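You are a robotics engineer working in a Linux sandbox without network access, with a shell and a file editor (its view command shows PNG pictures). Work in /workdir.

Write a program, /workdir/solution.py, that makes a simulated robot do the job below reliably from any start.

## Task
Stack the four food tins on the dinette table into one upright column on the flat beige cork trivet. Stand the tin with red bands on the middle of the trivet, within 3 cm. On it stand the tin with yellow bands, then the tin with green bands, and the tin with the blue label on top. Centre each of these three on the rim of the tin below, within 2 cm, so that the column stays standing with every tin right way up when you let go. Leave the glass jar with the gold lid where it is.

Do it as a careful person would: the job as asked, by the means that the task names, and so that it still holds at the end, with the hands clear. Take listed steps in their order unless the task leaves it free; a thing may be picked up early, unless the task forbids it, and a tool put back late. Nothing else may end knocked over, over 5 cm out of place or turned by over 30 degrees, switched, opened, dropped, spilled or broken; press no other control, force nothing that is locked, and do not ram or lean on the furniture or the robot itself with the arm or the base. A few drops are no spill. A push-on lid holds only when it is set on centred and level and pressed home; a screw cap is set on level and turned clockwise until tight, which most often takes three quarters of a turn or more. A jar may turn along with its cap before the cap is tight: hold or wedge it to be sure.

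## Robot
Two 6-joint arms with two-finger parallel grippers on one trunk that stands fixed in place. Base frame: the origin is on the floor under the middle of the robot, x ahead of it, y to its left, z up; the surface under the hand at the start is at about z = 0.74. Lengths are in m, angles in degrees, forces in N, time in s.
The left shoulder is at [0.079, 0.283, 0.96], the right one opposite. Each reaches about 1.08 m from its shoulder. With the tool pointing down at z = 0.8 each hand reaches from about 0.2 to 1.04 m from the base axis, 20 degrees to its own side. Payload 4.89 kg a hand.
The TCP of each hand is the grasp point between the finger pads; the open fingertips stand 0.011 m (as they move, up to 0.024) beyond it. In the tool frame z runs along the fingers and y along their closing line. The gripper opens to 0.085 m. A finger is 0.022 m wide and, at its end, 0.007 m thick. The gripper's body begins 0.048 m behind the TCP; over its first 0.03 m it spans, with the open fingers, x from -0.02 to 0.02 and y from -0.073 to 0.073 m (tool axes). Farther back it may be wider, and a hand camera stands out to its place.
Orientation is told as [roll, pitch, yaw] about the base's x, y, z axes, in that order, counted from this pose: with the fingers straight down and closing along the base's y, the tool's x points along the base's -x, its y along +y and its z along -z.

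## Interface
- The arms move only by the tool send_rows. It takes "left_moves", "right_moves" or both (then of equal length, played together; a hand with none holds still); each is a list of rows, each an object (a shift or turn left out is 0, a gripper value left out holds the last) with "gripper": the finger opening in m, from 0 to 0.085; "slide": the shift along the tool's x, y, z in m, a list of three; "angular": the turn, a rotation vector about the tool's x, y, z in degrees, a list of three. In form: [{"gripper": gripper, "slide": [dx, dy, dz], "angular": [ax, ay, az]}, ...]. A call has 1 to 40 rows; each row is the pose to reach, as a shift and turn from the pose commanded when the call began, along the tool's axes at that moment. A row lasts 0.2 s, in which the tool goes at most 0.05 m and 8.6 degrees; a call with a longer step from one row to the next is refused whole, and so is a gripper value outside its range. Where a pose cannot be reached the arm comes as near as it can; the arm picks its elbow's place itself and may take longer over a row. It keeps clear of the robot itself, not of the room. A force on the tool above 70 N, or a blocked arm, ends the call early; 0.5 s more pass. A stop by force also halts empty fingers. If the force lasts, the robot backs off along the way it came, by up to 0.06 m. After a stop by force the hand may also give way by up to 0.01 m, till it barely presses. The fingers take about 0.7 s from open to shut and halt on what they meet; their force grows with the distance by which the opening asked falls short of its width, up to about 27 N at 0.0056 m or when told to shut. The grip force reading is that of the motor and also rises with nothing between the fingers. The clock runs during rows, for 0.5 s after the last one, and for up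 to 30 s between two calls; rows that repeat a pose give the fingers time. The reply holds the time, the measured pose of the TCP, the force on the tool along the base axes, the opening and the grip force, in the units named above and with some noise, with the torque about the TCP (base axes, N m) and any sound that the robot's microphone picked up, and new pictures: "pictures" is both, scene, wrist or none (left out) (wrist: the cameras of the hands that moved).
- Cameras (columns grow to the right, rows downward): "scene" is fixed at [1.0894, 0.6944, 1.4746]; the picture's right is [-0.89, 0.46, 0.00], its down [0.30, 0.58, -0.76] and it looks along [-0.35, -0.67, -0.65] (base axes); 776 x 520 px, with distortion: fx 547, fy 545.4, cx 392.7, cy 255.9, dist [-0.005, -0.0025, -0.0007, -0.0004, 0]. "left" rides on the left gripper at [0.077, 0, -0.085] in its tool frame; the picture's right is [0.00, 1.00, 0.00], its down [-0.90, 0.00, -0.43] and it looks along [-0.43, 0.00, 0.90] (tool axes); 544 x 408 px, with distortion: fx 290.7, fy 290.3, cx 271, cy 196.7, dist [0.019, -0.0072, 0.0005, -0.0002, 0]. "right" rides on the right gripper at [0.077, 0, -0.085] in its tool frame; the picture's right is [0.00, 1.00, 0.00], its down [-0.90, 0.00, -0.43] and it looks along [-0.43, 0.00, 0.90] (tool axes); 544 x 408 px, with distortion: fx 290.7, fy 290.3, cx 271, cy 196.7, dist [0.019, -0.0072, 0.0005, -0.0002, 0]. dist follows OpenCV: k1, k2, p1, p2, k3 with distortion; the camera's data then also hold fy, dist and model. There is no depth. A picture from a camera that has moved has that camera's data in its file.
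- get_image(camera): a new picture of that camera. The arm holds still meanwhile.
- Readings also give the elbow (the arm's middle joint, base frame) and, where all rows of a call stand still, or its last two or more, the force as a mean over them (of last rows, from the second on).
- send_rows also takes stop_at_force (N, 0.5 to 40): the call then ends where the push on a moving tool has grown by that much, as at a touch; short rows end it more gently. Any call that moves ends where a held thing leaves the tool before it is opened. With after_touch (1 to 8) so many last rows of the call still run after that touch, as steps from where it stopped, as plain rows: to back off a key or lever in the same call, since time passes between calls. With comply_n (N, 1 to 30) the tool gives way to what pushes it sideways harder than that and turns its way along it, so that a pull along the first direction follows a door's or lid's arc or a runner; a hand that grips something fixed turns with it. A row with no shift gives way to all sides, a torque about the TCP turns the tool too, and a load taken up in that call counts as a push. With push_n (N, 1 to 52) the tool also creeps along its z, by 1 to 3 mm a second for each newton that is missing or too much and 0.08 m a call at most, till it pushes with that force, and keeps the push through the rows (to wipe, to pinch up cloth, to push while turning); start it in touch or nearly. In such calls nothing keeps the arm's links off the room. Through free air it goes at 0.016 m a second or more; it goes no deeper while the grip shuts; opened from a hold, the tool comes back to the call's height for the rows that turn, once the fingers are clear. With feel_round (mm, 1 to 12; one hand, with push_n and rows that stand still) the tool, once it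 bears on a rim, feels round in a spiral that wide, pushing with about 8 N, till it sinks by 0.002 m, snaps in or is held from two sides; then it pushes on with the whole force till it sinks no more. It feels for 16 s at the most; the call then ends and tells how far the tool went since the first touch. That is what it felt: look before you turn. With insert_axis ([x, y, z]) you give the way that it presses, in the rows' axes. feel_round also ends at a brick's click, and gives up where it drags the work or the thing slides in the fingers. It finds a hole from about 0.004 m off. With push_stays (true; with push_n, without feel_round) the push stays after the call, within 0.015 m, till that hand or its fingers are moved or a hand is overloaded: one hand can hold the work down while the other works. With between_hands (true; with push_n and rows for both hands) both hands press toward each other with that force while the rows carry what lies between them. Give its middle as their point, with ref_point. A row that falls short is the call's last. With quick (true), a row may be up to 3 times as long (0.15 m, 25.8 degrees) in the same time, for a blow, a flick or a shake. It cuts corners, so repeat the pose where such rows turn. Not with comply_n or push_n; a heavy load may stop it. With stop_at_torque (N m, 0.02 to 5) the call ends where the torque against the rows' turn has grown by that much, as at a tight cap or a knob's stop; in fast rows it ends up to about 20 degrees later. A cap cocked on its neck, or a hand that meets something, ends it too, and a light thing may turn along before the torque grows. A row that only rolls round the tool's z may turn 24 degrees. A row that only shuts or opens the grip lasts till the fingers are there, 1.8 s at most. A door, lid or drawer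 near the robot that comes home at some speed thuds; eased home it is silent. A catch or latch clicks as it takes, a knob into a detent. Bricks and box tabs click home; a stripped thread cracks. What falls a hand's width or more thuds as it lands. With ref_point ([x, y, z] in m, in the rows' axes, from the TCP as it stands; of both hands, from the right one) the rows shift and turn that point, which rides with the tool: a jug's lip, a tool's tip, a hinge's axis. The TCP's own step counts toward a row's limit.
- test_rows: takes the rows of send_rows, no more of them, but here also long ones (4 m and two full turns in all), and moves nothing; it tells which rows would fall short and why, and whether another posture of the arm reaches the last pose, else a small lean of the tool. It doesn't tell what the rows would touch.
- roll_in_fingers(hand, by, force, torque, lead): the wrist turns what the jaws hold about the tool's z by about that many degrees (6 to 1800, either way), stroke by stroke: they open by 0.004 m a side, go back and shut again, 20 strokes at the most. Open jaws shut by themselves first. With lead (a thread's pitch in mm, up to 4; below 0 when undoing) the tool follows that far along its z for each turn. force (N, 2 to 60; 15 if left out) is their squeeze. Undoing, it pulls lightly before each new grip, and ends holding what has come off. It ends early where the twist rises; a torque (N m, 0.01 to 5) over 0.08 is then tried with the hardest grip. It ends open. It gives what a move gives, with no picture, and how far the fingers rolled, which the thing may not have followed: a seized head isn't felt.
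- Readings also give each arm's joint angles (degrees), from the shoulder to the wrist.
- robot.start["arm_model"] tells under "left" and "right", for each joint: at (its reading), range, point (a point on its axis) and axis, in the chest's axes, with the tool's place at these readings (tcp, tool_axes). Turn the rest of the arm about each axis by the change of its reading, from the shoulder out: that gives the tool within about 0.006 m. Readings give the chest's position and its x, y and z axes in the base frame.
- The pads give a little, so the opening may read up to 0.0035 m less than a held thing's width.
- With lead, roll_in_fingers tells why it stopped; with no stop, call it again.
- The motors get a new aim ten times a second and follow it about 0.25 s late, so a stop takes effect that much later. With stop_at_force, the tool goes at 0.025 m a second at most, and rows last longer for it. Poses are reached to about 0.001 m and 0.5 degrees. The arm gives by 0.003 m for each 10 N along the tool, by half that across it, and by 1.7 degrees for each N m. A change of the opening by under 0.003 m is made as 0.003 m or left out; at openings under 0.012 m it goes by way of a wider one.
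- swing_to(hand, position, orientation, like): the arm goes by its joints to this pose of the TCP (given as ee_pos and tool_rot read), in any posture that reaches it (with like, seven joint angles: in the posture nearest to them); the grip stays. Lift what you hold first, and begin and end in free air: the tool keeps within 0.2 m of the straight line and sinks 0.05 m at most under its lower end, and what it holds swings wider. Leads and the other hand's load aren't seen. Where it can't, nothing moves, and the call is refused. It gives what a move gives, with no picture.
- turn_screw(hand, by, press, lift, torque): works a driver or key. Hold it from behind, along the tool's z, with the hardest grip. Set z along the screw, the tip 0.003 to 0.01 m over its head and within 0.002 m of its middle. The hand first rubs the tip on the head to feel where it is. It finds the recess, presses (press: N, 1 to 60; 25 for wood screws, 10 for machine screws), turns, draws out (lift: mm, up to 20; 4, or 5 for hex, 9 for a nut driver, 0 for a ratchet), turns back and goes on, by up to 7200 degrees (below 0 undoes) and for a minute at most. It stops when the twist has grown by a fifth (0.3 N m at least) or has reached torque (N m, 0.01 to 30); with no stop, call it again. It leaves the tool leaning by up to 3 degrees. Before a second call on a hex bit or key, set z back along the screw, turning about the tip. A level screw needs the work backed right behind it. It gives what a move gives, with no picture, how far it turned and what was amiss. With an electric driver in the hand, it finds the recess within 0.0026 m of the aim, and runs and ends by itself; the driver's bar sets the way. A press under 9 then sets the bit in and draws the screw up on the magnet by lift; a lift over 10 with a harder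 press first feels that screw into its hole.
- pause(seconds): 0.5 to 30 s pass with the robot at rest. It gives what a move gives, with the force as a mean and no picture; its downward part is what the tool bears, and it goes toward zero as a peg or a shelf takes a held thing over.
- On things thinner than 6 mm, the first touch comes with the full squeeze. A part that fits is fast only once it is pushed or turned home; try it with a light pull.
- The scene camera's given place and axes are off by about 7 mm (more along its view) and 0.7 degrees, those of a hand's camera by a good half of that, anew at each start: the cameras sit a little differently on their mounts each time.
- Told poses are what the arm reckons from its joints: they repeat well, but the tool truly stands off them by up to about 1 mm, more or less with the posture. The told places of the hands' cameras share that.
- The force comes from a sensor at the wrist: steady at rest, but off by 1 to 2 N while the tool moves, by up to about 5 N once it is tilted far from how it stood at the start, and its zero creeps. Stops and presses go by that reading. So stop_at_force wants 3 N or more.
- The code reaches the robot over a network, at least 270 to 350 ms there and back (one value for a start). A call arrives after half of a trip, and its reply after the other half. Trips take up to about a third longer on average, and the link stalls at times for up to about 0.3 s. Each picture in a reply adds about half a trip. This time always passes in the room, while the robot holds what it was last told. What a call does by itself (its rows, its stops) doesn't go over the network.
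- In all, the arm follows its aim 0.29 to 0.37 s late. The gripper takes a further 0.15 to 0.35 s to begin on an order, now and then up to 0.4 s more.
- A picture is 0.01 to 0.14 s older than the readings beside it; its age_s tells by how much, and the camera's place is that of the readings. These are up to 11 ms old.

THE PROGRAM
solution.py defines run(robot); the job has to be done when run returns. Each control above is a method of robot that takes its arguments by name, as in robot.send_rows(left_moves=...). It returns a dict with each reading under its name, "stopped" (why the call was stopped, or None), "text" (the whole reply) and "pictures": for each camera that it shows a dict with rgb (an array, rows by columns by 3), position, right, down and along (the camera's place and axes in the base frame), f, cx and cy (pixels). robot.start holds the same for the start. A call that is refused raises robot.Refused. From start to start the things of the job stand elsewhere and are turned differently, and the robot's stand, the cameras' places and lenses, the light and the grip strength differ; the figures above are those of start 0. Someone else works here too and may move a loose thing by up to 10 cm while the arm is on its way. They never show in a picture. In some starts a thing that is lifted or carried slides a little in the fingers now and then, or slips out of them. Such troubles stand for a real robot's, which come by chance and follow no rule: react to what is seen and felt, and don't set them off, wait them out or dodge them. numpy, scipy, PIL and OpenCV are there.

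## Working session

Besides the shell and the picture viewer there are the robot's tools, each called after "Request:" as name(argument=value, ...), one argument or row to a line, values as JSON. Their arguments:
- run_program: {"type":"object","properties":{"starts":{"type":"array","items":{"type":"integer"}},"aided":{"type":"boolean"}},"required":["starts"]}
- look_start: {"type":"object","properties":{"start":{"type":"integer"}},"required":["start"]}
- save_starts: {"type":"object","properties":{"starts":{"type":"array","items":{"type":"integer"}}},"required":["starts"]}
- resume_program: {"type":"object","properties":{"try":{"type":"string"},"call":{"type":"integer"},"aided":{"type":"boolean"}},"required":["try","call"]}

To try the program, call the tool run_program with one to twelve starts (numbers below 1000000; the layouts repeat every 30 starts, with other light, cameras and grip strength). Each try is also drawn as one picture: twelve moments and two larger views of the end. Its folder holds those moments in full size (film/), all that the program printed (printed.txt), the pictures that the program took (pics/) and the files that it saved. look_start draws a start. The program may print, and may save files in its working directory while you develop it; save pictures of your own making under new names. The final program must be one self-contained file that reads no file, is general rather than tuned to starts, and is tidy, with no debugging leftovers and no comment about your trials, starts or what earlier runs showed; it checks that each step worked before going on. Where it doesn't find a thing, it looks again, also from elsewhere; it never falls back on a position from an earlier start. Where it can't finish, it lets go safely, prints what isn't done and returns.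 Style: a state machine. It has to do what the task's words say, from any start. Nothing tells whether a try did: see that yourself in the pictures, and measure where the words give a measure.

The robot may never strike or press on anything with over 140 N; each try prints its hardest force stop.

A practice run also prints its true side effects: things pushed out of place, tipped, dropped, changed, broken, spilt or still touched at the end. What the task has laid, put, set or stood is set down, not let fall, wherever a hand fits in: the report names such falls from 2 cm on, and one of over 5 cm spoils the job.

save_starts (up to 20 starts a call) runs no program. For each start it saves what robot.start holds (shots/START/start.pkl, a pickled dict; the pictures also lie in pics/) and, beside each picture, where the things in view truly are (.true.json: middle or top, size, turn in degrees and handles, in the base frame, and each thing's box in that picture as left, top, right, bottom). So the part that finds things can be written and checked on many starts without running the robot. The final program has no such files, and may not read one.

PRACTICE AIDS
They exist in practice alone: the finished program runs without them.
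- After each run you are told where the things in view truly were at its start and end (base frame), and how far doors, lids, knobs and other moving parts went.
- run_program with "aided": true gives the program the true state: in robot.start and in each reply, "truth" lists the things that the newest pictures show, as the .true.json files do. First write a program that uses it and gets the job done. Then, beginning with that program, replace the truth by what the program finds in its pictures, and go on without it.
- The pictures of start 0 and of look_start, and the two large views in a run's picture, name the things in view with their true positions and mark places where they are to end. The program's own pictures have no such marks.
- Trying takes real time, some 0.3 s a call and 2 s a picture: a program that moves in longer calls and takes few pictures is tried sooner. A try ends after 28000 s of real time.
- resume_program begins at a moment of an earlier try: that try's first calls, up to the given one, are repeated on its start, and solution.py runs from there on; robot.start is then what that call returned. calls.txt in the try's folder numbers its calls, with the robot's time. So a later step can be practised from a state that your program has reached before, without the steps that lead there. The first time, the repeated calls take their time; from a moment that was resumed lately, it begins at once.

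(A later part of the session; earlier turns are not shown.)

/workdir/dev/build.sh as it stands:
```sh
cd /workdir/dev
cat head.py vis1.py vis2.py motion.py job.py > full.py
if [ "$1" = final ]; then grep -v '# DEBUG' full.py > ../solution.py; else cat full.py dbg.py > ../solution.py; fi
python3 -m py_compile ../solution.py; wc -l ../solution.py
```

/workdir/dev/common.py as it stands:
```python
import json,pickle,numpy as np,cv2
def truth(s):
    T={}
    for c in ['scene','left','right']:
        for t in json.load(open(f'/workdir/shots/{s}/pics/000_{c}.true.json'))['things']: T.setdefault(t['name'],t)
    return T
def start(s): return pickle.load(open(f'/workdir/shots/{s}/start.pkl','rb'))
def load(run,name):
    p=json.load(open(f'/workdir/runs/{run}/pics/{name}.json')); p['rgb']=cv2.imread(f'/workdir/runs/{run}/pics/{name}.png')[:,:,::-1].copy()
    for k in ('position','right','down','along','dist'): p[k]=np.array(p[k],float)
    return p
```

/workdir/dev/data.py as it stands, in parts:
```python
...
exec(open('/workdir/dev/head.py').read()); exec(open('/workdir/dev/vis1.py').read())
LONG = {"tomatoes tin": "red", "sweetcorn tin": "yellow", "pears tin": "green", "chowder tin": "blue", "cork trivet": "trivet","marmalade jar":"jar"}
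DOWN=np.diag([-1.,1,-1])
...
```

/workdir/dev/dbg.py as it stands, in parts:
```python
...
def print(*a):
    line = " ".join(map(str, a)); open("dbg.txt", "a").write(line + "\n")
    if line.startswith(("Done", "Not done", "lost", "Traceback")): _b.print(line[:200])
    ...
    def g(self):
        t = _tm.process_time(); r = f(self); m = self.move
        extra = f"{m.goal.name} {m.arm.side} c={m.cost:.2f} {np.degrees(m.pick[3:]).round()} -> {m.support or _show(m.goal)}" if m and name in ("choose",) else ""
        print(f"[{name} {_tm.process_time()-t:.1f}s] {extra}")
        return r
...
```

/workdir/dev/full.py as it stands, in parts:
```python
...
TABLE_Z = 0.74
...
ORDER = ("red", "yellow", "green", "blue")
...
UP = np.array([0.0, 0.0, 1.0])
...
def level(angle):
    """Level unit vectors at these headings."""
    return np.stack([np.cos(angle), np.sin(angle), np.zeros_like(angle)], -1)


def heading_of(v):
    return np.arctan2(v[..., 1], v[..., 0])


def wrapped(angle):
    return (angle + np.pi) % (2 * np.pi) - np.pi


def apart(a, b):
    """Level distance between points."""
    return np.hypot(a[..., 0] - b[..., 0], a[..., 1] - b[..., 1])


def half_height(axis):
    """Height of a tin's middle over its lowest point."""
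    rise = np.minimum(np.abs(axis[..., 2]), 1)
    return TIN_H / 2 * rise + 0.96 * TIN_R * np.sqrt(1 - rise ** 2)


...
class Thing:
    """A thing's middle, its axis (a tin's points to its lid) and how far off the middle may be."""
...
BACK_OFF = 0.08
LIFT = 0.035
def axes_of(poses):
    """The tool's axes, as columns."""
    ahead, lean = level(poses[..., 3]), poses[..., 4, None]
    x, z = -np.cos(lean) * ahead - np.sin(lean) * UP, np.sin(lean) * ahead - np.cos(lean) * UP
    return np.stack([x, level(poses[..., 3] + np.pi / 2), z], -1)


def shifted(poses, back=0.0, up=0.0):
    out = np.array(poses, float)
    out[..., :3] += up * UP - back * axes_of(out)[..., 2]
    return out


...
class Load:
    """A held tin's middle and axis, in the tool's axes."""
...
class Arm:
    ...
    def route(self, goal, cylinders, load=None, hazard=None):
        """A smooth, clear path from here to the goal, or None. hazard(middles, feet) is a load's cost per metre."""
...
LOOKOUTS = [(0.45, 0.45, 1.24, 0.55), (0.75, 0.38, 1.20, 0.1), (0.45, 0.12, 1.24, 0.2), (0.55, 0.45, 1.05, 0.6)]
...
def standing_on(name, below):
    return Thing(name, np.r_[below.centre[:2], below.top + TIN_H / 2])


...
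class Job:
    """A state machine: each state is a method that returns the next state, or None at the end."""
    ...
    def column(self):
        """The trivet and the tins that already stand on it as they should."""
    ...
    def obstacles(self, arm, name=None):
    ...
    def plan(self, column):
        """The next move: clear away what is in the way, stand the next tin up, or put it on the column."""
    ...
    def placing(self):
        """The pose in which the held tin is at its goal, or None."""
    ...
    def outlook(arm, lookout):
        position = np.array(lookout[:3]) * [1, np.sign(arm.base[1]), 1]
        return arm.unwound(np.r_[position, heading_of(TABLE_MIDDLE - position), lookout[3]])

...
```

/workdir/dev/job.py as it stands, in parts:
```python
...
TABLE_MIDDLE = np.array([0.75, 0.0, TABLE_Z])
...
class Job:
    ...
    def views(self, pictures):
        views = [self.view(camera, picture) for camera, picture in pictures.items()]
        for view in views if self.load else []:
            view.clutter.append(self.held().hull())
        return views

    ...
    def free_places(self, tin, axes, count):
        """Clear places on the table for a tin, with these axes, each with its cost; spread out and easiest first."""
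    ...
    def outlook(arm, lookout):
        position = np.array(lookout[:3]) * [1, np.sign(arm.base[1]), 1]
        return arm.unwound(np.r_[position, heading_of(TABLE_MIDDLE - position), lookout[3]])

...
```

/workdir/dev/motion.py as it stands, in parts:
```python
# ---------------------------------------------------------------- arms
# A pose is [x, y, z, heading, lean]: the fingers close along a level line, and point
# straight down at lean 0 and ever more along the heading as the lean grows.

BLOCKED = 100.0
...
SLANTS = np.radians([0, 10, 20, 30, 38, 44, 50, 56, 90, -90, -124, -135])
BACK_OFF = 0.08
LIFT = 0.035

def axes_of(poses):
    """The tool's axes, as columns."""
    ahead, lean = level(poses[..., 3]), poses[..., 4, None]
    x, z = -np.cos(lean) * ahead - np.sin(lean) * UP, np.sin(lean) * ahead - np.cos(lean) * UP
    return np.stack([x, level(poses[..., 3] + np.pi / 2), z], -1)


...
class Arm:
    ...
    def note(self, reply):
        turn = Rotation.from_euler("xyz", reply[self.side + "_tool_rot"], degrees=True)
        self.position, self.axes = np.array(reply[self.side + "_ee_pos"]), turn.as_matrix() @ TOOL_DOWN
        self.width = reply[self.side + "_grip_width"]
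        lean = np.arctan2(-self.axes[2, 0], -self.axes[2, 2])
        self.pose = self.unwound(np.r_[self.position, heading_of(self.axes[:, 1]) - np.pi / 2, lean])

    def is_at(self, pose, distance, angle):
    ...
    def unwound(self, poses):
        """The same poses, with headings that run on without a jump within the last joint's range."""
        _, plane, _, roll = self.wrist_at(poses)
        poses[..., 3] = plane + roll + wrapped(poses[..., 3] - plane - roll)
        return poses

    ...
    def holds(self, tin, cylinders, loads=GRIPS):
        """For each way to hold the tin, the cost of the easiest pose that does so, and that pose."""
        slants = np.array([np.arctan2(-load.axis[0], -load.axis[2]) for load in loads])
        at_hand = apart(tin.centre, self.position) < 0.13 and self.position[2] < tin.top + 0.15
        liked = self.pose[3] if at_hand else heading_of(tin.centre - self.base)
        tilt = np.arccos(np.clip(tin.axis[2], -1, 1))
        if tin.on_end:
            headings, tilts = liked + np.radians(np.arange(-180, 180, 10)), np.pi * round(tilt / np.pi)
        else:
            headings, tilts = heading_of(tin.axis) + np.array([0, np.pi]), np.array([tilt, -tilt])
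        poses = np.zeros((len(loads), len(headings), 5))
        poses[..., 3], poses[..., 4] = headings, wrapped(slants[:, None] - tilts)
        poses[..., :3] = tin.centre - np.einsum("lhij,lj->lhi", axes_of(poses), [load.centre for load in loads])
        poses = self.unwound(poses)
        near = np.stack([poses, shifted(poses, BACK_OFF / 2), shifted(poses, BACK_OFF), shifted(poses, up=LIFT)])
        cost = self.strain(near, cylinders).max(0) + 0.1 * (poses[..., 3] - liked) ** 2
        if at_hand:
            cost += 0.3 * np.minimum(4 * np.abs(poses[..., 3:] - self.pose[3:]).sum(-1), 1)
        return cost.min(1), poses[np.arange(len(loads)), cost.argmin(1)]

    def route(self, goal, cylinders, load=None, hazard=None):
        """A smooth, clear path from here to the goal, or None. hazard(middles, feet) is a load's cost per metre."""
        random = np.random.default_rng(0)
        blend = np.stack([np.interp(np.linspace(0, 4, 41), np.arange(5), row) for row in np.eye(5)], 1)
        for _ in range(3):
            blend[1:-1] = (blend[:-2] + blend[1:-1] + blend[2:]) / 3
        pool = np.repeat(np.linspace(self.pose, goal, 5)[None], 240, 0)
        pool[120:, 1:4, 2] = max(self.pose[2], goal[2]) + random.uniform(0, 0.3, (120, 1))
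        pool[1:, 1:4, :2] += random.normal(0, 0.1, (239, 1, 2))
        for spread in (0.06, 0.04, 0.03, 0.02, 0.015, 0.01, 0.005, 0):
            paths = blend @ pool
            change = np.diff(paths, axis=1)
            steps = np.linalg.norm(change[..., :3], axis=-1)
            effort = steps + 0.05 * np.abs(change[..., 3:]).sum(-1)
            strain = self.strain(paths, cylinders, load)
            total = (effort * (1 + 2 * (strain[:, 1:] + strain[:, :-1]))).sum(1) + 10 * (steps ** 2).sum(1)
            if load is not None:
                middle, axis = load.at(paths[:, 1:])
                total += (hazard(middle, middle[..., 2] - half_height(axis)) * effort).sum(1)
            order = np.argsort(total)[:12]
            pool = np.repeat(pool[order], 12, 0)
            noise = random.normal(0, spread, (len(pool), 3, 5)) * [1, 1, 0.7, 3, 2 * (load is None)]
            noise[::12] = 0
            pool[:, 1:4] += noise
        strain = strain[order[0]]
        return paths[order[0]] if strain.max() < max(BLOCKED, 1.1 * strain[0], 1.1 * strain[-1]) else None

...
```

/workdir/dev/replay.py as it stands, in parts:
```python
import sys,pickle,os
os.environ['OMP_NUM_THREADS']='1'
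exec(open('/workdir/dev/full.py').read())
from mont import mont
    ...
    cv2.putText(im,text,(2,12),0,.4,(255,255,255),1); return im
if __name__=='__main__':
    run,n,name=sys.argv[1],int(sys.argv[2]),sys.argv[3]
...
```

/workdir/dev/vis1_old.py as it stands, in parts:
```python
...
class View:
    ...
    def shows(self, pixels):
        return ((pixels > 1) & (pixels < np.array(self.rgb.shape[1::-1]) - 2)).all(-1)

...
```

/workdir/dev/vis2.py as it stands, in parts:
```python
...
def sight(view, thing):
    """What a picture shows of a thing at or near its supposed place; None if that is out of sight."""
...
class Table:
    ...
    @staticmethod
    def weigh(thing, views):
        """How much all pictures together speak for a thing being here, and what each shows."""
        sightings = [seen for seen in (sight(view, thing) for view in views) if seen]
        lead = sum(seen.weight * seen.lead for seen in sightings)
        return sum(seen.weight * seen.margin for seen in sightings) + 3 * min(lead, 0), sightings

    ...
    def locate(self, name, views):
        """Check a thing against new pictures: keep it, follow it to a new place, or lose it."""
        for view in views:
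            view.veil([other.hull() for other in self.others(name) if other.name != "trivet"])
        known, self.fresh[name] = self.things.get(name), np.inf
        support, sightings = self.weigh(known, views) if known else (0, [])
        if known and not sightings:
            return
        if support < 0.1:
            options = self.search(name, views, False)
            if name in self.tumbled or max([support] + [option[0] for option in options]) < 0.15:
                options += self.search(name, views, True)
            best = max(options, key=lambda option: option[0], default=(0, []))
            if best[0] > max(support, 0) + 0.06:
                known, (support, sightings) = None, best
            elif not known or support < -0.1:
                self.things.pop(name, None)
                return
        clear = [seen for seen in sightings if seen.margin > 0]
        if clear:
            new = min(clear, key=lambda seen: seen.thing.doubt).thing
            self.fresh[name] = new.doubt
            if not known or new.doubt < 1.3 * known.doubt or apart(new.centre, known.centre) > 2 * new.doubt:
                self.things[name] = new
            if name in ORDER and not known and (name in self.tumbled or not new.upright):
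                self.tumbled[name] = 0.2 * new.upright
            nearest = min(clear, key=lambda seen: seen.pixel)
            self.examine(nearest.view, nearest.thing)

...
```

View /workdir/dev/a.png

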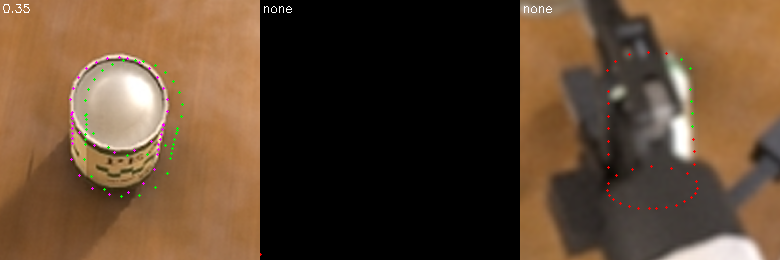

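```bash
cd /workdir/dev; python3 - <<'EOF'
import re
s=open('vis2.py').read()
s=s.replace('''    def weigh(thing, views):
        """How much all pictures together speak for a thing being here, and what each shows."""
        sightings = [seen for seen in (sight(view, thing) for view in views) if seen]
        lead = sum(seen.weight * seen.lead for seen in sightings)''','''    def weigh(thing, views, trust=0.0):
        """How much all pictures together speak for a thing being here, and what each shows."""
        sightings = [seen for seen in (sight(view, thing) for view in views) if seen]
        lead = trust + sum(seen.weight * seen.lead for seen in sightings)''')
s=s.replace("self.weigh(known, views) if known","self.weigh(known, views, 0.1) if known")
open('vis2.py','w').write(s)
EOF
sh build.sh
cat > plansim.py <<'EOF'
import sys,os,pickle,time
os.environ['OMP_NUM_THREADS']='1'; os.environ['OPENBLAS_NUM_THREADS']='1'
exec(open(os.environ.get('SRC','/workdir/dev/full.py')).read())
from common import start,truth
if os.environ.get('PATCH'): exec(os.environ['PATCH'])
class R0: start=start(0)
J=Job(R0)
KEY={'tomatoes tin':'red','sweetcorn tin':'yellow','pears tin':'green','chowder tin':'blue','cork trivet':'trivet'}
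def layout(L):
    th={}
    for k,t in truth(L).items():
        n=KEY.get(k,'jar'); th[n]=Thing(n,np.array(t['centre'],float),level(np.radians(np.array(float(t['yaw'])))) if n=='trivet' else UP.copy(),0.005)
    return th
def seg_gap(a,b):
    def pts(t):
        if t.name=='trivet': return t.centre+np.outer(np.linspace(-.033,.033,7),t.axis),.039
        if t.on_end: return t.centre[None],.036
        side=np.cross(UP,t.axis); g=np.array([[u,v] for u in np.linspace(-.055,.055,12) for v in np.linspace(-.036,.036,9)])
        return t.centre+g@[t.axis,side],0
    (p,r),(q,s)=pts(a),pts(b)
    return apart(p[:,None],q[None]).min()-r-s
def case(i):
    rnd=np.random.default_rng(i); L=i%30; th=layout(L); vis=[t.centre for t in th.values()]
    k=rnd.integers(4); below=th['trivet']
    for n in ORDER[:k]: th[n]=below=standing_on(n,below); below.doubt=.004
    n=ORDER[k]
    while 1:
        p=th[n].centre+rnd.uniform(.1,.9)*(below.centre-th[n].centre)+rnd.normal(0,.06,3)
        ax=level(np.array(rnd.uniform(0,2*np.pi))) if not os.environ.get('FLIP') else -UP
        t=Thing(n,np.r_[p[:2],TABLE_Z+half_height(ax)],ax,.004)
        if all(seg_gap(t,o)>0.002 for o in th.values() if o.name!=n): break
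    th[n]=t
    return th,vis,n
def put(arm,pose):
    arm.pose=np.array(pose); arm.position=arm.pose[:3].copy(); arm.axes=axes_of(arm.pose)
def simulate(th,vis,name,routes=False,verbose=False):
    J.table.things=dict(th); J.table.visited=vis; J.load=None
    for a in J.arms.values(): put(a,J.outlook(a,LOOKOUTS[0]))
    log=[]
    for step in range(8):
        col=J.column()
        if name in [c.name for c in col]: return step,log
        m=J.move=J.plan(col)
        if not m: return -1,log
        log.append((m.goal.name,m.arm.side,round(float(m.cost),1),np.degrees(m.pick[3:]).round().tolist(),m.goal.centre.round(2).tolist(),m.goal.axis.round(1).tolist()))
        for a in J.arms.values():
            if a is not m.arm: put(a,J.outlook(a,LOOKOUTS[0]))
        if routes and m.arm.route(shifted(m.pick,BACK_OFF),J.obstacles(m.arm)) is None: return -3,log
        t=J.table.things.pop(m.goal.name); put(m.arm,m.pick)
        J.load=Load((t.centre-m.arm.position)@m.arm.axes,t.axis@m.arm.axes)
        put(m.arm,shifted(m.pick,up=LIFT)); pose=J.placing()
        if pose is None: return -4,log
        if routes and m.arm.route(shifted(pose,up=LIFT),J.obstacles(m.arm),J.load,J.hazard) is None: return -5,log
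        J.load=None; J.table.things[t.name]=Thing(t.name,m.goal.centre,m.goal.axis,.003); put(m.arm,shifted(pose,BACK_OFF))
    return -2,log
def one(i):
    th,vis,n=case(i); t=time.process_time(); r,log=simulate(th,vis,n,routes=bool(os.environ.get('ROUTES')))
    return i,r,log,min(seg_gap(th[n],o) for o in th.values() if o.name!=n),th[n].centre,time.process_time()-t
if __name__=='__main__':
    from multiprocessing import Pool
    from collections import Counter
    ids=list(range(int(sys.argv[1]))) if len(sys.argv)==2 else list(map(int,sys.argv[2:]))
    R=Pool(2).map(one,ids,1)
    print(sorted(Counter(r[1] for r in R).items()),'cpu',np.mean([r[5] for r in R]).round(1),np.max([r[5] for r in R]).round(1))
    for r in R:
        if r[1]<0 or len(ids)<8: print(r[0],r[1],'gap',round(r[3],3),r[4][:2].round(2),r[2][:3])
EOF
time python3 plansim.py 240 | cut -c1-220
```

```text
1250 ../solution.py
[(-1, 162), (2, 48), (3, 30)] cpu 0.5 3.0
0 -1 gap 0.055 [0.92 0.15] []
1 -1 gap 0.007 [ 0.76 -0.01] []
2 -1 gap 0.016 [ 0.81 -0.14] []
3 -1 gap 0.054 [ 0.99 -0.01] []
4 -1 gap 0.094 [0.88 0.14] []
7 -1 gap 0.101 [ 0.97 -0.07] []
9 -1 gap 0.01 [ 0.65 -0.33] []
11 -1 gap 0.054 [0.64 0.06] []
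12 -1 gap 0.05 [0.69 0.08] []
13 -1 gap 0.014 [ 0.84 -0.07] []
14 -1 gap 0.02 [ 0.55 -0.07] []
16 -1 gap 0.014 [0.93 0.17] []
18 -1 gap 0.09 [0.85 0.06] []
19 -1 gap 0.021 [0.73 0.02] []
20 -1 gap 0.083 [ 0.9  -0.09] []
21 -1 gap 0.054 [ 0.7  -0.31] []
22 -1 gap 0.043 [ 0.79 -0.15] []
24 -1 gap 0.017 [ 0.78 -0.13] []
25 -1 gap 0.092 [ 0.75 -0.01] []
26 -1 gap 0.029 [0.99 0.14] []
27 -1 gap 0.076 [ 0.74 -0.04] []
28 -1 gap 0.145 [0.77 0.21] []
29 -1 gap 0.032 [0.75 0.02] []
30 -1 gap 0.005 [0.77 0.2 ] []
31 -1 gap 0.038 [0.81 0.19] []
32 -1 gap 0.006 [ 0.78 -0.13] []
33 -1 gap 0.022 [0.94 0.01] []
34 -1 gap 0.052 [0.79 0.15] []
39 -1 gap 0.131 [ 0.94 -0.31] []
41 -1 gap 0.03 [0.6  0.07] []
42 -1 gap 0.091 [0.66 0.03] []
44 -1 gap 0.156 [0.75 0.21] []
46 -1 gap 0.079 [0.81 0.18] []
48 -1 gap 0.062 [0.67 0.04] []
49 -1 gap 0.02 [ 0.51 -0.05] []
50 -1 gap 0.04 [ 0.79 -0.21] []
51 -1 gap 0.014 [ 0.9  -0.23] []
52 -1 gap 0.021 [ 0.77 -0.13] []
54 -1 gap 0.039 [0.89 0.03] []
55 -1 gap 0.008 [ 0.91 -0.26] []
57 -1 gap 0.023 [0.76 0.12] []
58 -1 gap 0.059 [ 0.79 -0.12] []
59 -1 gap 0.066 [0.93 0.16] []
60 -1 gap 0.035 [0.84 0.17] []
61 -1 gap 0.002 [ 0.8  -0.06] []
62 -1 gap 0.094 [ 0.61 -0.17] []
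63 -1 gap 0.072 [ 0.83 -0.17] []
64 -1 gap 0.192 [0.69 0.13] []
69 -1 gap 0.039 [ 0.58 -0.15] []
71 -1 gap 0.064 [ 0.75 -0.07] []
72 -1 gap 0.071 [ 1.   -0.01] []
74 -1 gap 0.006 [0.7  0.06] []
76 -1 gap 0.008 [0.97 0.18] []
78 -1 gap 0.063 [0.8  0.21] []
79 -1 gap 0.031 [0.7  0.06] []
80 -1 gap 0.076 [ 0.87 -0.16] []
81 -1 gap 0.121 [0.66 0.08] []
84 -1 gap 0.044 [0.56 0.06] []
85 -1 gap 0.048 [ 0.75 -0.05] []
86 -1 gap 0.036 [0.97 0.1 ] []
87 -1 gap 0.032 [0.69 0.23] []
88 -1 gap 0.134 [0.72 0.16] []
89 -1 gap 0.096 [0.96 0.1 ] []
90 -1 gap 0.031 [0.74 0.24] []
91 -1 gap 0.015 [0.97 0.07] []
92 -1 gap 0.14 [ 0.66 -0.24] []
93 -1 gap 0.064 [0.98 0.04] []
94 -1 gap 0.045 [0.73 0.06] []
99 -1 gap 0.043 [ 0.87 -0.26] []
101 -1 gap 0.035 [ 0.72 -0.07] []
102 -1 gap 0.062 [ 0.96 -0.13] []
104 -1 gap 0.098 [0.71 0.14] []
106 -1 gap 0.029 [0.85 0.13] []
108 -1 gap 0.075 [0.63 0.02] []
109 -1 gap 0.089 [0.74 0.11] []
110 -1 gap 0.167 [0.73 0.14] []
111 -1 gap 0.055 [ 0.85 -0.31] []
114 -1 gap 0.112 [0.57 0.16] []
115 -1 gap 0.119 [0.78 0.03] []
117 -1 gap 0.003 [0.67 0.02] []
118 -1 gap 0.047 [ 0.98 -0.22] []
119 -1 gap 0.103 [ 0.84 -0.05] []
120 -1 gap 0.136 [ 0.98 -0.11] []
121 -1 gap 0.027 [ 0.78 -0.06] []
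122 -1 gap 0.031 [0.85 0.07] []
123 -1 gap 0.115 [0.64 0.14] []
124 -1 gap 0.125 [ 1.01 -0.08] []
129 -1 gap 0.067 [ 0.63 -0.05] []
131 -1 gap 0.065 [0.45 0.02] []
132 -1 gap 0.008 [ 0.93 -0.01] []
134 -1 gap 0.086 [ 0.9  -0.07] []
136 -1 gap 0.082 [ 1.14 -0.  ] []
138 -1 gap 0.071 [0.72 0.08] []
139 -1 gap 0.003 [ 0.68 -0.18] []
140 -1 gap 0.151 [0.61 0.09] []
141 -1 gap 0.034 [ 0.89 -0.28] []
144 -1 gap 0.104 [ 0.91 -0.06] []
145 -1 gap 0.163 [0.67 0.01] []
147 -1 gap 0.054 [ 0.67 -0.01] []
148 -1 gap 0.082 [ 0.75 -0.14] []
149 -1 gap 0.003 [0.82 0.09] []
150 -1 gap 0.049 [0.71 0.27] []
151 -1 gap 0.07 [0.75 0.16] []
152 -1 gap 0.057 [0.59 0.12] []
153 -1 gap 0.135 [0.81 0.21] []
154 -1 gap 0.031 [ 0.72 -0.04] []
159 -1 gap 0.085 [ 0.83 -0.39] []
161 -1 gap 0.106 [ 0.77 -0.09] []
162 -1 gap 0.021 [0.72 0.08] []
164 -1 gap 0.116 [0.62 0.17] []
166 -1 gap 0.127 [ 1.12 -0.11] []
167 -1 gap 0.009 [0.84 0.04] []
168 -1 gap 0.024 [ 0.9  -0.19] []
169 -1 gap 0.12 [ 0.85 -0.  ] []
170 -1 gap 0.067 [0.68 0.04] []
171 -1 gap 0.025 [ 0.86 -0.08] []
174 -1 gap 0.146 [ 0.91 -0.16] []
175 -1 gap 0.006 [ 0.89 -0.03] []
177 -1 gap 0.072 [0.76 0.24] []
178 -1 gap 0.099 [0.72 0.09] []
179 -1 gap 0.035 [0.89 0.12] []
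180 -1 gap 0.06 [0.71 0.11] []
181 -1 gap 0.035 [ 0.76 -0.07] []
182 -1 gap 0.104 [0.93 0.04] []
183 -1 gap 0.004 [0.9  0.07] []
184 -1 gap 0.085 [0.82 0.06] []
189 -1 gap 0.033 [ 0.86 -0.4 ] []
191 -1 gap 0.004 [ 0.66 -0.09] []
192 -1 gap 0.019 [0.93 0.07] []
194 -1 gap 0.139 [0.96 0.02] []
196 -1 gap 0.12 [ 0.94 -0.27] []
198 -1 gap 0.023 [ 0.87 -0.22] []
199 -1 gap 0.064 [ 0.66 -0.26] []
200 -1 gap 0.006 [ 0.6  -0.09] []
201 -1 gap 0.03 [ 0.69 -0.28] []
204 -1 gap 0.082 [0.85 0.07] []
205 -1 gap 0.141 [0.91 0.1 ] []
207 -1 gap 0.023 [ 0.67 -0.01] []
208 -1 gap 0.005 [0.87 0.  ] []
209 -1 gap 0.018 [0.67 0.23] []
210 -1 gap 0.008 [0.96 0.23] []
211 -1 gap 0.005 [ 0.9  -0.13] []
212 -1 gap 0.015 [0.63 0.06] []
213 -1 gap 0.028 [0.69 0.07] []
214 -1 gap 0.015 [0.78 0.08] []
215 -1 gap 0.175 [0.96 0.02] []
219 -1 gap 0.074 [ 0.46 -0.  ] []
221 -1 gap 0.11 [ 0.75 -0.21] []
222 -1 gap 0.089 [ 0.96 -0.14] []
223 -1 gap 0.019 [ 0.83 -0.07] []
224 -1 gap 0.12 [ 0.91 -0.13] []
225 -1 gap 0.082 [ 0.86 -0.13] []
226 -1 gap 0.015 [ 0.9  -0.07] []
228 -1 gap 0.04 [0.75 0.03] []
229 -1 gap 0.087 [0.74 0.11] []
230 -1 gap 0.052 [0.65 0.03] []
231 -1 gap 0.007 [ 0.76 -0.08] []
234 -1 gap 0.082 [ 0.86 -0.05] []
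235 -1 gap 0.248 [0.85 0.21] []
237 -1 gap 0.32 [1.06 0.08] []
238 -1 gap 0.012 [ 0.85 -0.12] []
239 -1 gap 0.147 [1.01 0.15] []
real	1m1.247s
user	1m59.035s
sys	0m0.219s
```

```bash
cd /workdir/dev; cat > ps2.py <<'EOF'
from plansim import *
np.set_printoptions(linewidth=200,suppress=True,precision=1)
for i in map(int,sys.argv[1:]):
    th,vis,n=case(i); J.table.things=dict(th); J.table.visited=vis
    for a in J.arms.values(): put(a,J.outlook(a,LOOKOUTS[0]))
    t=th[n]; print(i,n,np.round(t.centre*100),np.degrees(heading_of(t.axis)).round())
    for a in J.arms.values():
        c,p=a.holds(t,J.obstacles(a,n)); print('  ',a.side,c,a.holds(t,[])[0][-4:])
    for c,pl in J.free_places(t,[UP],5): print('     ',round(c,1),pl.centre*100,[a.holds(pl,J.obstacles(a,n))[0][-6:] for a in J.arms.values()])
EOF
python3 ps2.py 64 237 235 145 123 42
```

```text
64 green [69. 13. 78.] 30.0
   left [2189.5 1837.5 1441.2 1197.  1088.3 1088.9 1089.4 1089.9 1091.2 1091.6 1090.3 1089.4] [0.5 0.9 0.9 0.9]
   right [2805.6 2459.1 2022.7 1809.1 1632.7 1577.8 1519.4 1457.8 1091.1 1218.  1216.5 1216. ] [  0.5 127.3 127.1 127.5]
      0.2 [77.  14.  79.5] [array([ 788.9,  877.7, 2103.6, 1756.7, 3464.4, 3943.7]), array([ 788.9,  877.7, 2231.4, 2026.5, 3866.8, 4336. ])]
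      0.2 [77.  20.  79.5] [array([ 788.9,  877.7, 1994.3, 1647.3, 3397.7, 3899.1]), array([ 788.9,  877.7, 2231.4, 2128.5, 3964. , 4425.3])]
      0.2 [79.   8.  79.5] [array([ 788.9,  877.7, 2117.1, 1770.2, 3569. , 4077.5]), array([ 788.9,  877.7, 2231.4, 1974.6, 3809.5, 4289.3])]
      0.3 [83.  14.  79.5] [array([ 788.9,  877.7, 2120.5, 1773.6, 3594.5, 4078.2]), array([ 788.9,  877.7, 2231.4, 2153.7, 3986.7, 4447.6])]
      0.3 [85.   8.  79.5] [array([ 788.9,  877.7, 2193.5, 1846.8, 3716.2, 4188. ]), array([ 788.9,  877.7, 2231.4, 2108.1, 3945.7, 4407.5])]
237 blue [106.   8.  78.] 30.0
   left [3142.  2791.3 2394.7 2185.4 2017.8 1972.6 1926.3 1879.1 1539.  1539.5 1287.8 1265.7] [468.6 469.1 198.4 177.2]
   right [3529.7 3184.1 2746.2 2532.1 2354.9 2299.5 2240.5 2178.4 1693.3 1795.1 1390.7 1347.3] [621.6 723.4 301.4 258.9]
      0.1 [99.   8.  79.5] [array([ 788.9,  877.7, 2231.5, 2254.9, 4077. , 4531.3]), array([ 789.1,  877.9, 2405.1, 2428. , 4236.6, 4691.5])]
      0.3 [93.   8.  79.5] [array([ 788.9,  877.7, 2231.5, 2106.1, 3916.8, 4384.4]), array([ 788.9,  877.7, 2231.6, 2289.7, 4111. , 4568. ])]
      0.3 [93.   2.  79.5] [array([ 788.9,  877.7, 2231.5, 2168.4, 4000. , 4458.4]), array([ 788.9,  877.7, 2231.4, 2214.3, 4041.3, 4501.1])]
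      0.3 [91.  14.  79.5] [array([ 788.9,  877.7, 2231.5, 2001.8, 3802.6, 4281. ]), array([ 788.9,  877.7, 2232. , 2327.8, 4145.5, 4601.9])]
      0.4 [87.   8.  79.5] [array([ 788.9,  877.7, 2231.5, 1957.8, 3753.9, 4237.2]), array([ 788.9,  877.7, 2231.4, 2153.2, 3986.2, 4447.1])]
235 green [85. 21. 78.] 126.0
   left [2478.1 1953.1 1384.1 1197.4 1088.8 1089.4 1090.  1090.4 1091.7 1091.1 1305.1 1398.9] [  1.1   0.5 332.1 448.8]
   right [2691.5 2255.7 1779.2 1613.5 1488.7 1478.1 1468.  1458.2 1408.7 1408.7 1429.6 1446.3] [339.5 339.5 371.7 396.1]
      0.3 [77.  10.  79.5] [array([ 788.9,  877.7, 2111. , 1764.1, 3500.5, 3978.6]), array([ 788.9,  877.7, 2231.4, 1961.8, 3795.4, 4278.1])]
      0.4 [79.   4.  79.5] [array([ 788.9,  877.7, 2121.4, 1774.6, 3623.7, 4125.6]), array([ 788.9,  877.7, 2194.2, 1847.5, 3744.1, 4232.2])]
      0.4 [71.   6.  79.5] [array([ 788.9,  877.7, 1994.3, 1647.3, 3417.5, 3905.5]), array([ 788.9,  877.7, 2117.7, 1770.9, 3576.8, 4084.1])]
      0.5 [73.   0.  79.5] [array([ 788.9,  877.7, 2113.7, 1766.9, 3528.3, 4037.8]), array([ 788.9,  877.7, 2113.7, 1766.9, 3528. , 4036.9])]
      0.5 [65.   2.  79.5] [array([ 788.9,  877.7, 1994.1, 1647.1, 3287.3, 3808.3]), array([ 788.9,  877.7, 1994.1, 1647.2, 3400.9, 3884.9])]
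145 green [67.  1. 78.] -115.0
   left [1980.4 1614.9 1337.1 1197.  1088.4 1089.  1089.5 1090.  1091.3 1091.4 1090.1 1089.2] [0.6 0.7 0.7 0.7]
   right [2378.2 1975.  1437.6 1197.6 1088.9 1089.5 1090.  1090.5 1091.8 1091.1 1090.5 1270.8] [  1.2   0.5 205.3 329.6]
      0.0 [66.9  1.4 79.5] [array([ 788.9,  877.7, 1994.1, 1647.2, 3392.4, 3875.1]), array([ 788.9,  877.7, 1994.5, 1647.5, 3428.9, 3918.7])]
      0.1 [73.   2.  79.5] [array([ 788.9,  877.7, 2111.3, 1764.5, 3504.1, 4009.1]), array([ 788.9,  877.7, 2116.2, 1769.4, 3556.7, 4066.5])]
      0.1 [71.  -4.  79.5] [array([ 788.9,  877.7, 2115. , 1768.1, 3541.1, 4053. ]), array([ 788.9,  877.7, 1994.7, 1647.7, 3440.2, 3932.3])]
      0.2 [73.   8.  79.5] [array([ 788.9,  877.7, 1994.6, 1647.6, 3436.8, 3928.7]), array([ 788.9,  877.7, 2187.8, 1841. , 3662.9, 4160. ])]
      0.2 [ 69.  -10.   79.5] [array([ 788.9,  877.7, 2119.9, 1773. , 3605. , 4109.1]), array([ 788.9,  877.7, 1994.1, 1647.1, 3287.1, 3766.2])]
123 red [64. 14. 78.] -68.0
   left [2162.1 1805.1 1364.9 1196.9 1088.3 1088.9 1089.4 1089.9 1091.2 1091.7 1090.4 1089.5] [0.5 1.  1.  1. ]
   right [1980.5 1768.6 1337.9 1197.3 1088.6 1089.2 1089.7 1090.2 1091.5 1091.2 1090.  1089.6] [  0.8   0.6   1.1 170.9]
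      0.0 [64.1 14.4 79.5] [array([ 788.9,  877.7, 1993.9, 1646.9, 3285.5, 3685. ]), array([ 788.9,  877.7, 2118.1, 1771.3, 3581.6, 4088.3])]
      0.1 [69.  18.  79.5] [array([ 788.9,  877.7, 1994. , 1646.9, 3285.7, 3686.5]), array([ 788.9,  877.7, 2196. , 1849.3, 3765.4, 4251.2])]
      0.1 [59.  18.  79.5] [array([ 788.9,  877.7, 1993.9, 1646.8, 3285.4, 3684.7]), array([ 788.9,  877.7, 2116. , 1769.1, 3553.5, 4063.7])]
      0.2 [71.  12.  79.5] [array([ 788.9,  877.7, 1994.1, 1647.1, 3287.4, 3772.8]), array([ 788.9,  877.7, 2189.9, 1843.1, 3690.3, 4184.3])]
      0.2 [65.  24.  79.5] [array([ 788.9,  877.7, 1993.9, 1646.8, 3123.8, 3480.6]), array([ 788.9,  877.7, 2231.4, 1975.7, 3810.8, 4290.2])]
42 red [66.  3. 78.] -87.0
   left [2240.8 1877.7 1468.4 1197.2 1088.3 1088.9 1089.4 1089.9 1091.2 1091.6 1090.3 1089.4] [0.5 0.9 0.9 0.9]
   right [2604.8 1783.1 1438.9 1197.4 1088.7 1089.3 1089.8 1090.3 1091.6 1091.2 1089.9 1089.1] [  0.9   0.5   0.5 144.5]
      0.0 [65.9  3.  79.5] [array([ 788.9,  877.7, 1994.1, 1647.1, 3287.3, 3809.5]), array([ 788.9,  877.7, 1994.5, 1647.5, 3431.4, 3921.7])]
      0.1 [65.  -4.  79.5] [array([ 788.9,  877.7, 1994.5, 1647.5, 3429.4, 3919.8]), array([ 788.9,  877.7, 1994.1, 1647.1, 3287. , 3800.5])]
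      0.6 [71.  -6.  79.5] [array([ 788.9,  877.7, 2117.8, 1770.9, 3577.5, 4085. ]), array([ 788.9,  877.7, 1994.3, 1647.3, 3417.3, 3904.7])]
      0.6 [59.  -4.  79.5] [array([ 788.9,  877.7, 1994.1, 1647.1, 3287. , 3801. ]), array([ 788.9,  877.7, 1993.9, 1646.9, 3285.5, 3685.3])]
      0.8 [69.  10.  79.5] [array([ 788.9,  877.7, 1994.1, 1647.1, 3287.1, 3766.8]), array([ 788.9,  877.7, 2119.9, 1773. , 3604.2, 4108.2])]
```

```bash
cd /workdir/dev; cat data.py | head -50; python3 -c "
from common import *
for s in range(30): print(s,[k[:6] for k in truth(s)])
" | head -32; ls ../shots
```

```text
import glob,os,json,pickle,numpy as np,cv2
from common import load,start,truth
exec(open('/workdir/dev/head.py').read()); exec(open('/workdir/dev/vis1.py').read())
LONG = {"tomatoes tin": "red", "sweetcorn tin": "yellow", "pears tin": "green", "chowder tin": "blue", "cork trivet": "trivet","marmalade jar":"jar"}
DOWN=np.diag([-1.,1,-1])
def build():
    D=[]
    for s in range(40):
        d=start(s); T={LONG[n]:dict(c=np.array(t['centre']),a=UP,yaw=t['yaw']) for n,t in truth(s).items()}
        for c,p in d['pictures'].items():
            e=dict(id=f's{s}/{c}',src=s,cam=c,pic=p,T=T,held=None)
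            if c!='scene':
                e['mount']=camera_mount(p); e['arm']=(np.array(d[c+'_ee_pos']),Rotation.from_euler('xyz',d[c+'_tool_rot'],degrees=True).as_matrix()@DOWN,d[c+'_grip_width'])
            D.append(e)
    for f in sorted(glob.glob('/workdir/runs/00[56]*/log.json')):
        run=f.split('/')[-2]; log=json.load(open(f))
        nums=sorted({os.path.basename(p)[:3] for p in glob.glob(f'/workdir/runs/{run}/pics/*.png')})
        assert len(nums)==len(log),(run,len(nums),len(log))
        M={c:camera_mount(load(run,'000_'+c)) for c in ('left','right')}
        for n,l in list(zip(nums,log))[1:]:
            T={}
            yaw={LONG[t['name']]:t['yaw'] for t in l['truth']}
            for k,(c,a,tilt) in l['things'].items():
                a=np.array(a)
                if tilt<3: a=UP
                elif not(tilt>87 and abs(a[2])<.1): a=None
                T[k]=dict(c=np.array(c),a=a,yaw=yaw.get(k))
            for c in l['cams']:
                e=dict(id=f'{run}/{n}_{c}',src=run,cam=c,pic=load(run,f'{n}_{c}'),T=T,held=l['held'],arms=l['arms'])
                if c!='scene': e['mount']=M[c]; a=l['arms'][c]; e['arm']=(np.array(a[0]),np.array(a[1]),a[2])
                D.append(e)
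    pickle.dump(D,open('/workdir/dev/data.pkl','wb'))
def view_of(e):
    p=e['pic']
    if e['cam']=='scene': return View(p,p['position'],np.array([p[k] for k in ('right','down','along')]).T,(0.008,0.014))
    pos,R,w=e['arm']; return View(p,pos+R@e['mount'][0],R@e['mount'][1])
if __name__=='__main__':
    build(); D=pickle.load(open('/workdir/dev/data.pkl','rb')); print(len(D))
    M=np.array([np.r_[(e['mount'][0]-CAMERA_AT)*1e3,Rotation.from_matrix(e['mount'][1]@CAMERA_AXES.T).as_rotvec(degrees=True)@CAMERA_AXES[:,2]] for e in D[:120] if 'mount' in e]); print(M.mean(0),M.std(0),np.abs(M).max(0))
0 ['tomato', 'cork t', 'sweetc', 'pears ', 'chowde']
1 ['tomato', 'cork t', 'sweetc', 'pears ', 'chowde']
2 ['tomato', 'cork t', 'sweetc', 'pears ', 'chowde']
3 ['tomato', 'cork t', 'sweetc', 'pears ', 'chowde']
4 ['tomato', 'cork t', 'sweetc', 'pears ', 'chowde']
5 ['tomato', 'cork t', 'sweetc', 'pears ', 'chowde', 'marmal']
6 ['tomato', 'cork t', 'sweetc', 'pears ', 'chowde', 'marmal']
7 ['tomato', 'cork t', 'sweetc', 'pears ', 'chowde', 'marmal']
8 ['tomato', 'cork t', 'sweetc', 'pears ', 'chowde', 'marmal']
9 ['tomato', 'cork t', 'sweetc', 'pears ', 'chowde']
10 ['tomato', 'cork t', 'sweetc', 'pears ', 'chowde', 'marmal']
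11 ['tomato', 'cork t', 'sweetc', 'pears ', 'chowde']
12 ['tomato', 'cork t', 'sweetc', 'pears ', 'chowde']
13 ['tomato', 'cork t', 'sweetc', 'pears ', 'chowde', 'marmal']
14 ['tomato', 'cork t', 'sweetc', 'pears ', 'chowde']
15 ['tomato', 'cork t', 'sweetc', 'pears ', 'chowde', 'marmal']
16 ['tomato', 'cork t', 'sweetc', 'pears ', 'chowde']
17 ['tomato', 'cork t', 'sweetc', 'pears ', 'chowde', 'marmal']
18 ['tomato', 'cork t', 'sweetc', 'pears ', 'chowde']
19 ['tomato', 'cork t', 'sweetc', 'pears ', 'chowde']
20 ['tomato', 'cork t', 'sweetc', 'pears ', 'chowde']
21 ['tomato', 'cork t', 'sweetc', 'pears ', 'chowde']
22 ['tomato', 'cork t', 'sweetc', 'pears ', 'chowde', 'marmal']
23 ['tomato', 'cork t', 'sweetc', 'pears ', 'chowde', 'marmal']
24 ['tomato', 'cork t', 'sweetc', 'pears ', 'chowde']
25 ['tomato', 'cork t', 'sweetc', 'pears ', 'chowde']
26 ['tomato', 'cork t', 'sweetc', 'pears ', 'chowde', 'marmal']
27 ['tomato', 'cork t', 'sweetc', 'pears ', 'chowde']
28 ['tomato', 'cork t', 'sweetc', 'pears ', 'chowde']
29 ['tomato', 'cork t', 'sweetc', 'pears ', 'chowde']
0
1
10
11
12
13
14
15
16
17
18
19
2
20
21
22
23
24
25
26
27
28
29
3
30
31
32
33
34
35
36
37
38
39
4
5
6
7
8
9
```

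```bash
cd /workdir/dev; cat > jars.py <<'EOF'
from plansim import *
from multiprocessing import Pool
def f(L):
    th=layout0(L)
    if 'jar' in th: return th['jar'].centre
    for s in (L,L+30)[:1+(L<10)]:
        class R: start=start(s)
        j=Job(R); j.table.things=dict(th); j.table.locate('jar',j.views(R.start['pictures']))
        if 'jar' in j.table.things: return j.table.things['jar'].centre
r=Pool(2).map(f,range(30)); print([None if x is None else x[:2].round(2).tolist() for x in r]); pickle.dump(r,open('jars.pkl','wb'))
EOF
sed -i 's/^def layout(L):/def layout(L):\n    th=layout0(L); th["jar"]=Thing("jar",pickle.load(open("\/workdir\/dev\/jars.pkl","rb"))[L],UP.copy(),.007); return th\ndef layout0(L):/' plansim.py
sed -i 's/class R: start=start(s)/R=type("R",(),dict(start=start(s)))/' jars.py
python3 jars.py && time python3 plansim.py 240 | cut -c1-220
```

```text
[[1.02, 0.25], [0.85, 0.28], [0.79, 0.08], [0.9, 0.19], [1.0, 0.21], [0.83, 0.23], [0.87, 0.26], [0.86, 0.1], [0.87, 0.1], [0.82, -0.02], [0.79, 0.27], [0.84, 0.15], [0.93, 0.21], [0.84, 0.14], [0.87, 0.19], [0.86, 0.09], [1.05, 0.22], [0.84, 0.14], [0.96, 0.18], [0.96, 0.1], [0.89, 0.11], [0.96, 0.12], [0.82, 0.05], [0.75, 0.05], [0.9, 0.23], [0.86, 0.09], [0.87, 0.19], [0.92, 0.21], [0.92, 0.16], [0.87, 0.26]]
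[(-1, 26), (2, 133), (3, 80), (4, 1)] cpu 1.3 3.0
0 -1 gap 0.055 [0.92 0.15] []
3 -1 gap 0.054 [ 0.99 -0.01] []
7 -1 gap 0.101 [ 0.97 -0.07] []
13 -1 gap 0.014 [ 0.84 -0.07] []
22 -1 gap 0.043 [ 0.79 -0.15] []
26 -1 gap 0.029 [0.99 0.14] []
52 -1 gap 0.021 [ 0.77 -0.13] []
54 -1 gap 0.039 [0.89 0.03] [('green', 'right', 0.5, [56.0, 20.0], [0.75, 0.14, 0.8], [0.0, 0.0, 1.0])]
86 -1 gap 0.036 [0.97 0.1 ] []
91 -1 gap 0.015 [0.97 0.07] [('blue', 'left', 0.8, [-85.0, 20.0], [0.75, 0.16, 0.8], [0.0, 0.0, 1.0])]
93 -1 gap 0.064 [0.98 0.04] []
99 -1 gap 0.043 [ 0.87 -0.26] []
118 -1 gap 0.047 [ 0.98 -0.22] [('blue', 'right', 0.5, [18.0, 30.0], [0.83, 0.04, 0.8], [0.0, 0.0, 1.0])]
136 -1 gap 0.082 [ 1.14 -0.  ] []
166 -1 gap 0.127 [ 1.12 -0.11] []
167 -1 gap 0.009 [0.84 0.04] []
175 -1 gap 0.006 [ 0.89 -0.03] [('blue', 'right', 1.1, [83.0, 50.0], [0.73, -0.06, 0.8], [0.0, 0.0, 1.0])]
179 -1 gap 0.035 [0.89 0.12] []
192 -1 gap 0.019 [0.93 0.07] []
194 -1 gap 0.089 [0.96 0.02] []
210 -1 gap 0.065 [1.03 0.03] [('blue', 'left', 0.1, [-23.0, 20.0], [0.85, 0.1, 0.8], [0.0, 0.0, 1.0])]
215 -1 gap 0.175 [0.96 0.02] []
223 -1 gap 0.019 [ 0.83 -0.07] []
225 -1 gap 0.082 [ 0.86 -0.13] []
237 -1 gap 0.112 [1.06 0.08] []
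239 -1 gap 0.087 [1.01 0.15] []
real	2m39.761s
user	5m13.180s
sys	0m0.183s
```

```bash
cd /workdir/dev; cp motion.py motion_v1.py; cp job.py job_v1.py; python3 - <<'EOF'
s=open('motion.py').read()
s=s.replace('''# A pose is [x, y, z, heading, lean]: the fingers close along a level line, and point
# straight down at lean 0 and ever more along the heading as the lean grows.
''','''# A pose is [x, y, z, heading, lean, bank]. The fingers point straight down at lean 0 and ever
# more along the heading as the lean grows; bank then tips the hand sideways about the heading.
''')
s=s.replace('''    ahead, lean = level(poses[..., 3]), poses[..., 4, None]
    x, z = -np.cos(lean) * ahead - np.sin(lean) * UP, np.sin(lean) * ahead - np.cos(lean) * UP
    return np.stack([x, level(poses[..., 3] + np.pi / 2), z], -1)
''','''    ahead, left = level(poses[..., 3]), level(poses[..., 3] + np.pi / 2)
    lean, bank = poses[..., 4, None], poses[..., 5, None]
    y, up = np.cos(bank) * left + np.sin(bank) * UP, np.cos(bank) * UP - np.sin(bank) * left
    return np.stack([-np.cos(lean) * ahead - np.sin(lean) * up, y, np.sin(lean) * ahead - np.cos(lean) * up], -1)
''')
s=s.replace('''BACK_OFF = 0.08
''','''BANKS = np.radians([0, -10, 10, -18, 18])  # a lying tin can also be held from a little to one side
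BACK_OFF = 0.08
''')
s=s.replace('''        lean = np.arctan2(-self.axes[2, 0], -self.axes[2, 2])
        self.pose = self.unwound(np.r_[self.position, heading_of(self.axes[:, 1]) - np.pi / 2, lean])
''','''        lean, bank = np.arctan2(-self.axes[2, 0], -self.axes[2, 2]), np.arcsin(self.axes[2, 1])
        self.pose = self.unwound(np.r_[self.position, heading_of(self.axes[:, 1]) - np.pi / 2, lean, bank])
''')
s=s.replace('''            headings, tilts = liked + np.radians(np.arange(-180, 180, 10)), np.pi * round(tilt / np.pi)
        else:
            headings, tilts = heading_of(tin.axis) + np.array([0, np.pi]), np.array([tilt, -tilt])
        poses = np.zeros((len(loads), len(headings), 5))
        poses[..., 3], poses[..., 4] = headings, wrapped(slants[:, None] - tilts)
''','''            ways = [(liked + turn, np.pi * round(tilt / np.pi), 0) for turn in np.radians(np.arange(-180, 180, 10))]
        else:
            ways = [(heading_of(side * tin.axis), side * tilt, bank) for side in (1, -1) for bank in BANKS]
        poses = np.tile(np.c_[np.zeros((len(ways), 3)), ways], (len(loads), 1, 1))
        poses[..., 4] = wrapped(slants[:, None] - poses[..., 4])
''')
s=s.replace("* [1, 1, 0.7, 3, 2 * (load is None)]","* [1, 1, 0.7, 3, 2 * (load is None), 0]").replace("(len(pool), 3, 5))","(len(pool), 3, 6))")
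open('motion.py','w').write(s)
s=open('job.py').read()
s=s.replace("heading_of(TABLE_MIDDLE - position), lookout[3]])","heading_of(TABLE_MIDDLE - position), lookout[3], 0])")
open('job.py','w').write(s)
EOF
sh build.sh; F="0 3 7 13 22 26 52 54 86 91 93 99 118 136 166 167 175 179 192 194 210 215 223 225 237 239"; time python3 plansim.py 0 $F | cut -c1-250
```

```text
1252 ../solution.py
[(-1, 10), (2, 3), (3, 13)] cpu 1.5 3.5
0 -1 gap 0.055 [0.92 0.15] []
3 -1 gap 0.054 [ 0.99 -0.01] []
26 -1 gap 0.029 [0.99 0.14] []
91 -1 gap 0.015 [0.97 0.07] [('blue', 'left', 0.8, [-85.0, 20.0, 0.0], [0.75, 0.16, 0.8], [0.0, 0.0, 1.0])]
93 -1 gap 0.064 [0.98 0.04] []
136 -1 gap 0.082 [ 1.14 -0.  ] []
166 -1 gap 0.127 [ 1.12 -0.11] []
179 -1 gap 0.035 [0.89 0.12] []
192 -1 gap 0.019 [0.93 0.07] []
210 -1 gap 0.065 [1.03 0.03] [('blue', 'left', 0.1, [-23.0, 20.0, 0.0], [0.85, 0.1, 0.8], [0.0, 0.0, 1.0])]
real	0m21.423s
user	0m40.954s
sys	0m0.163s
```

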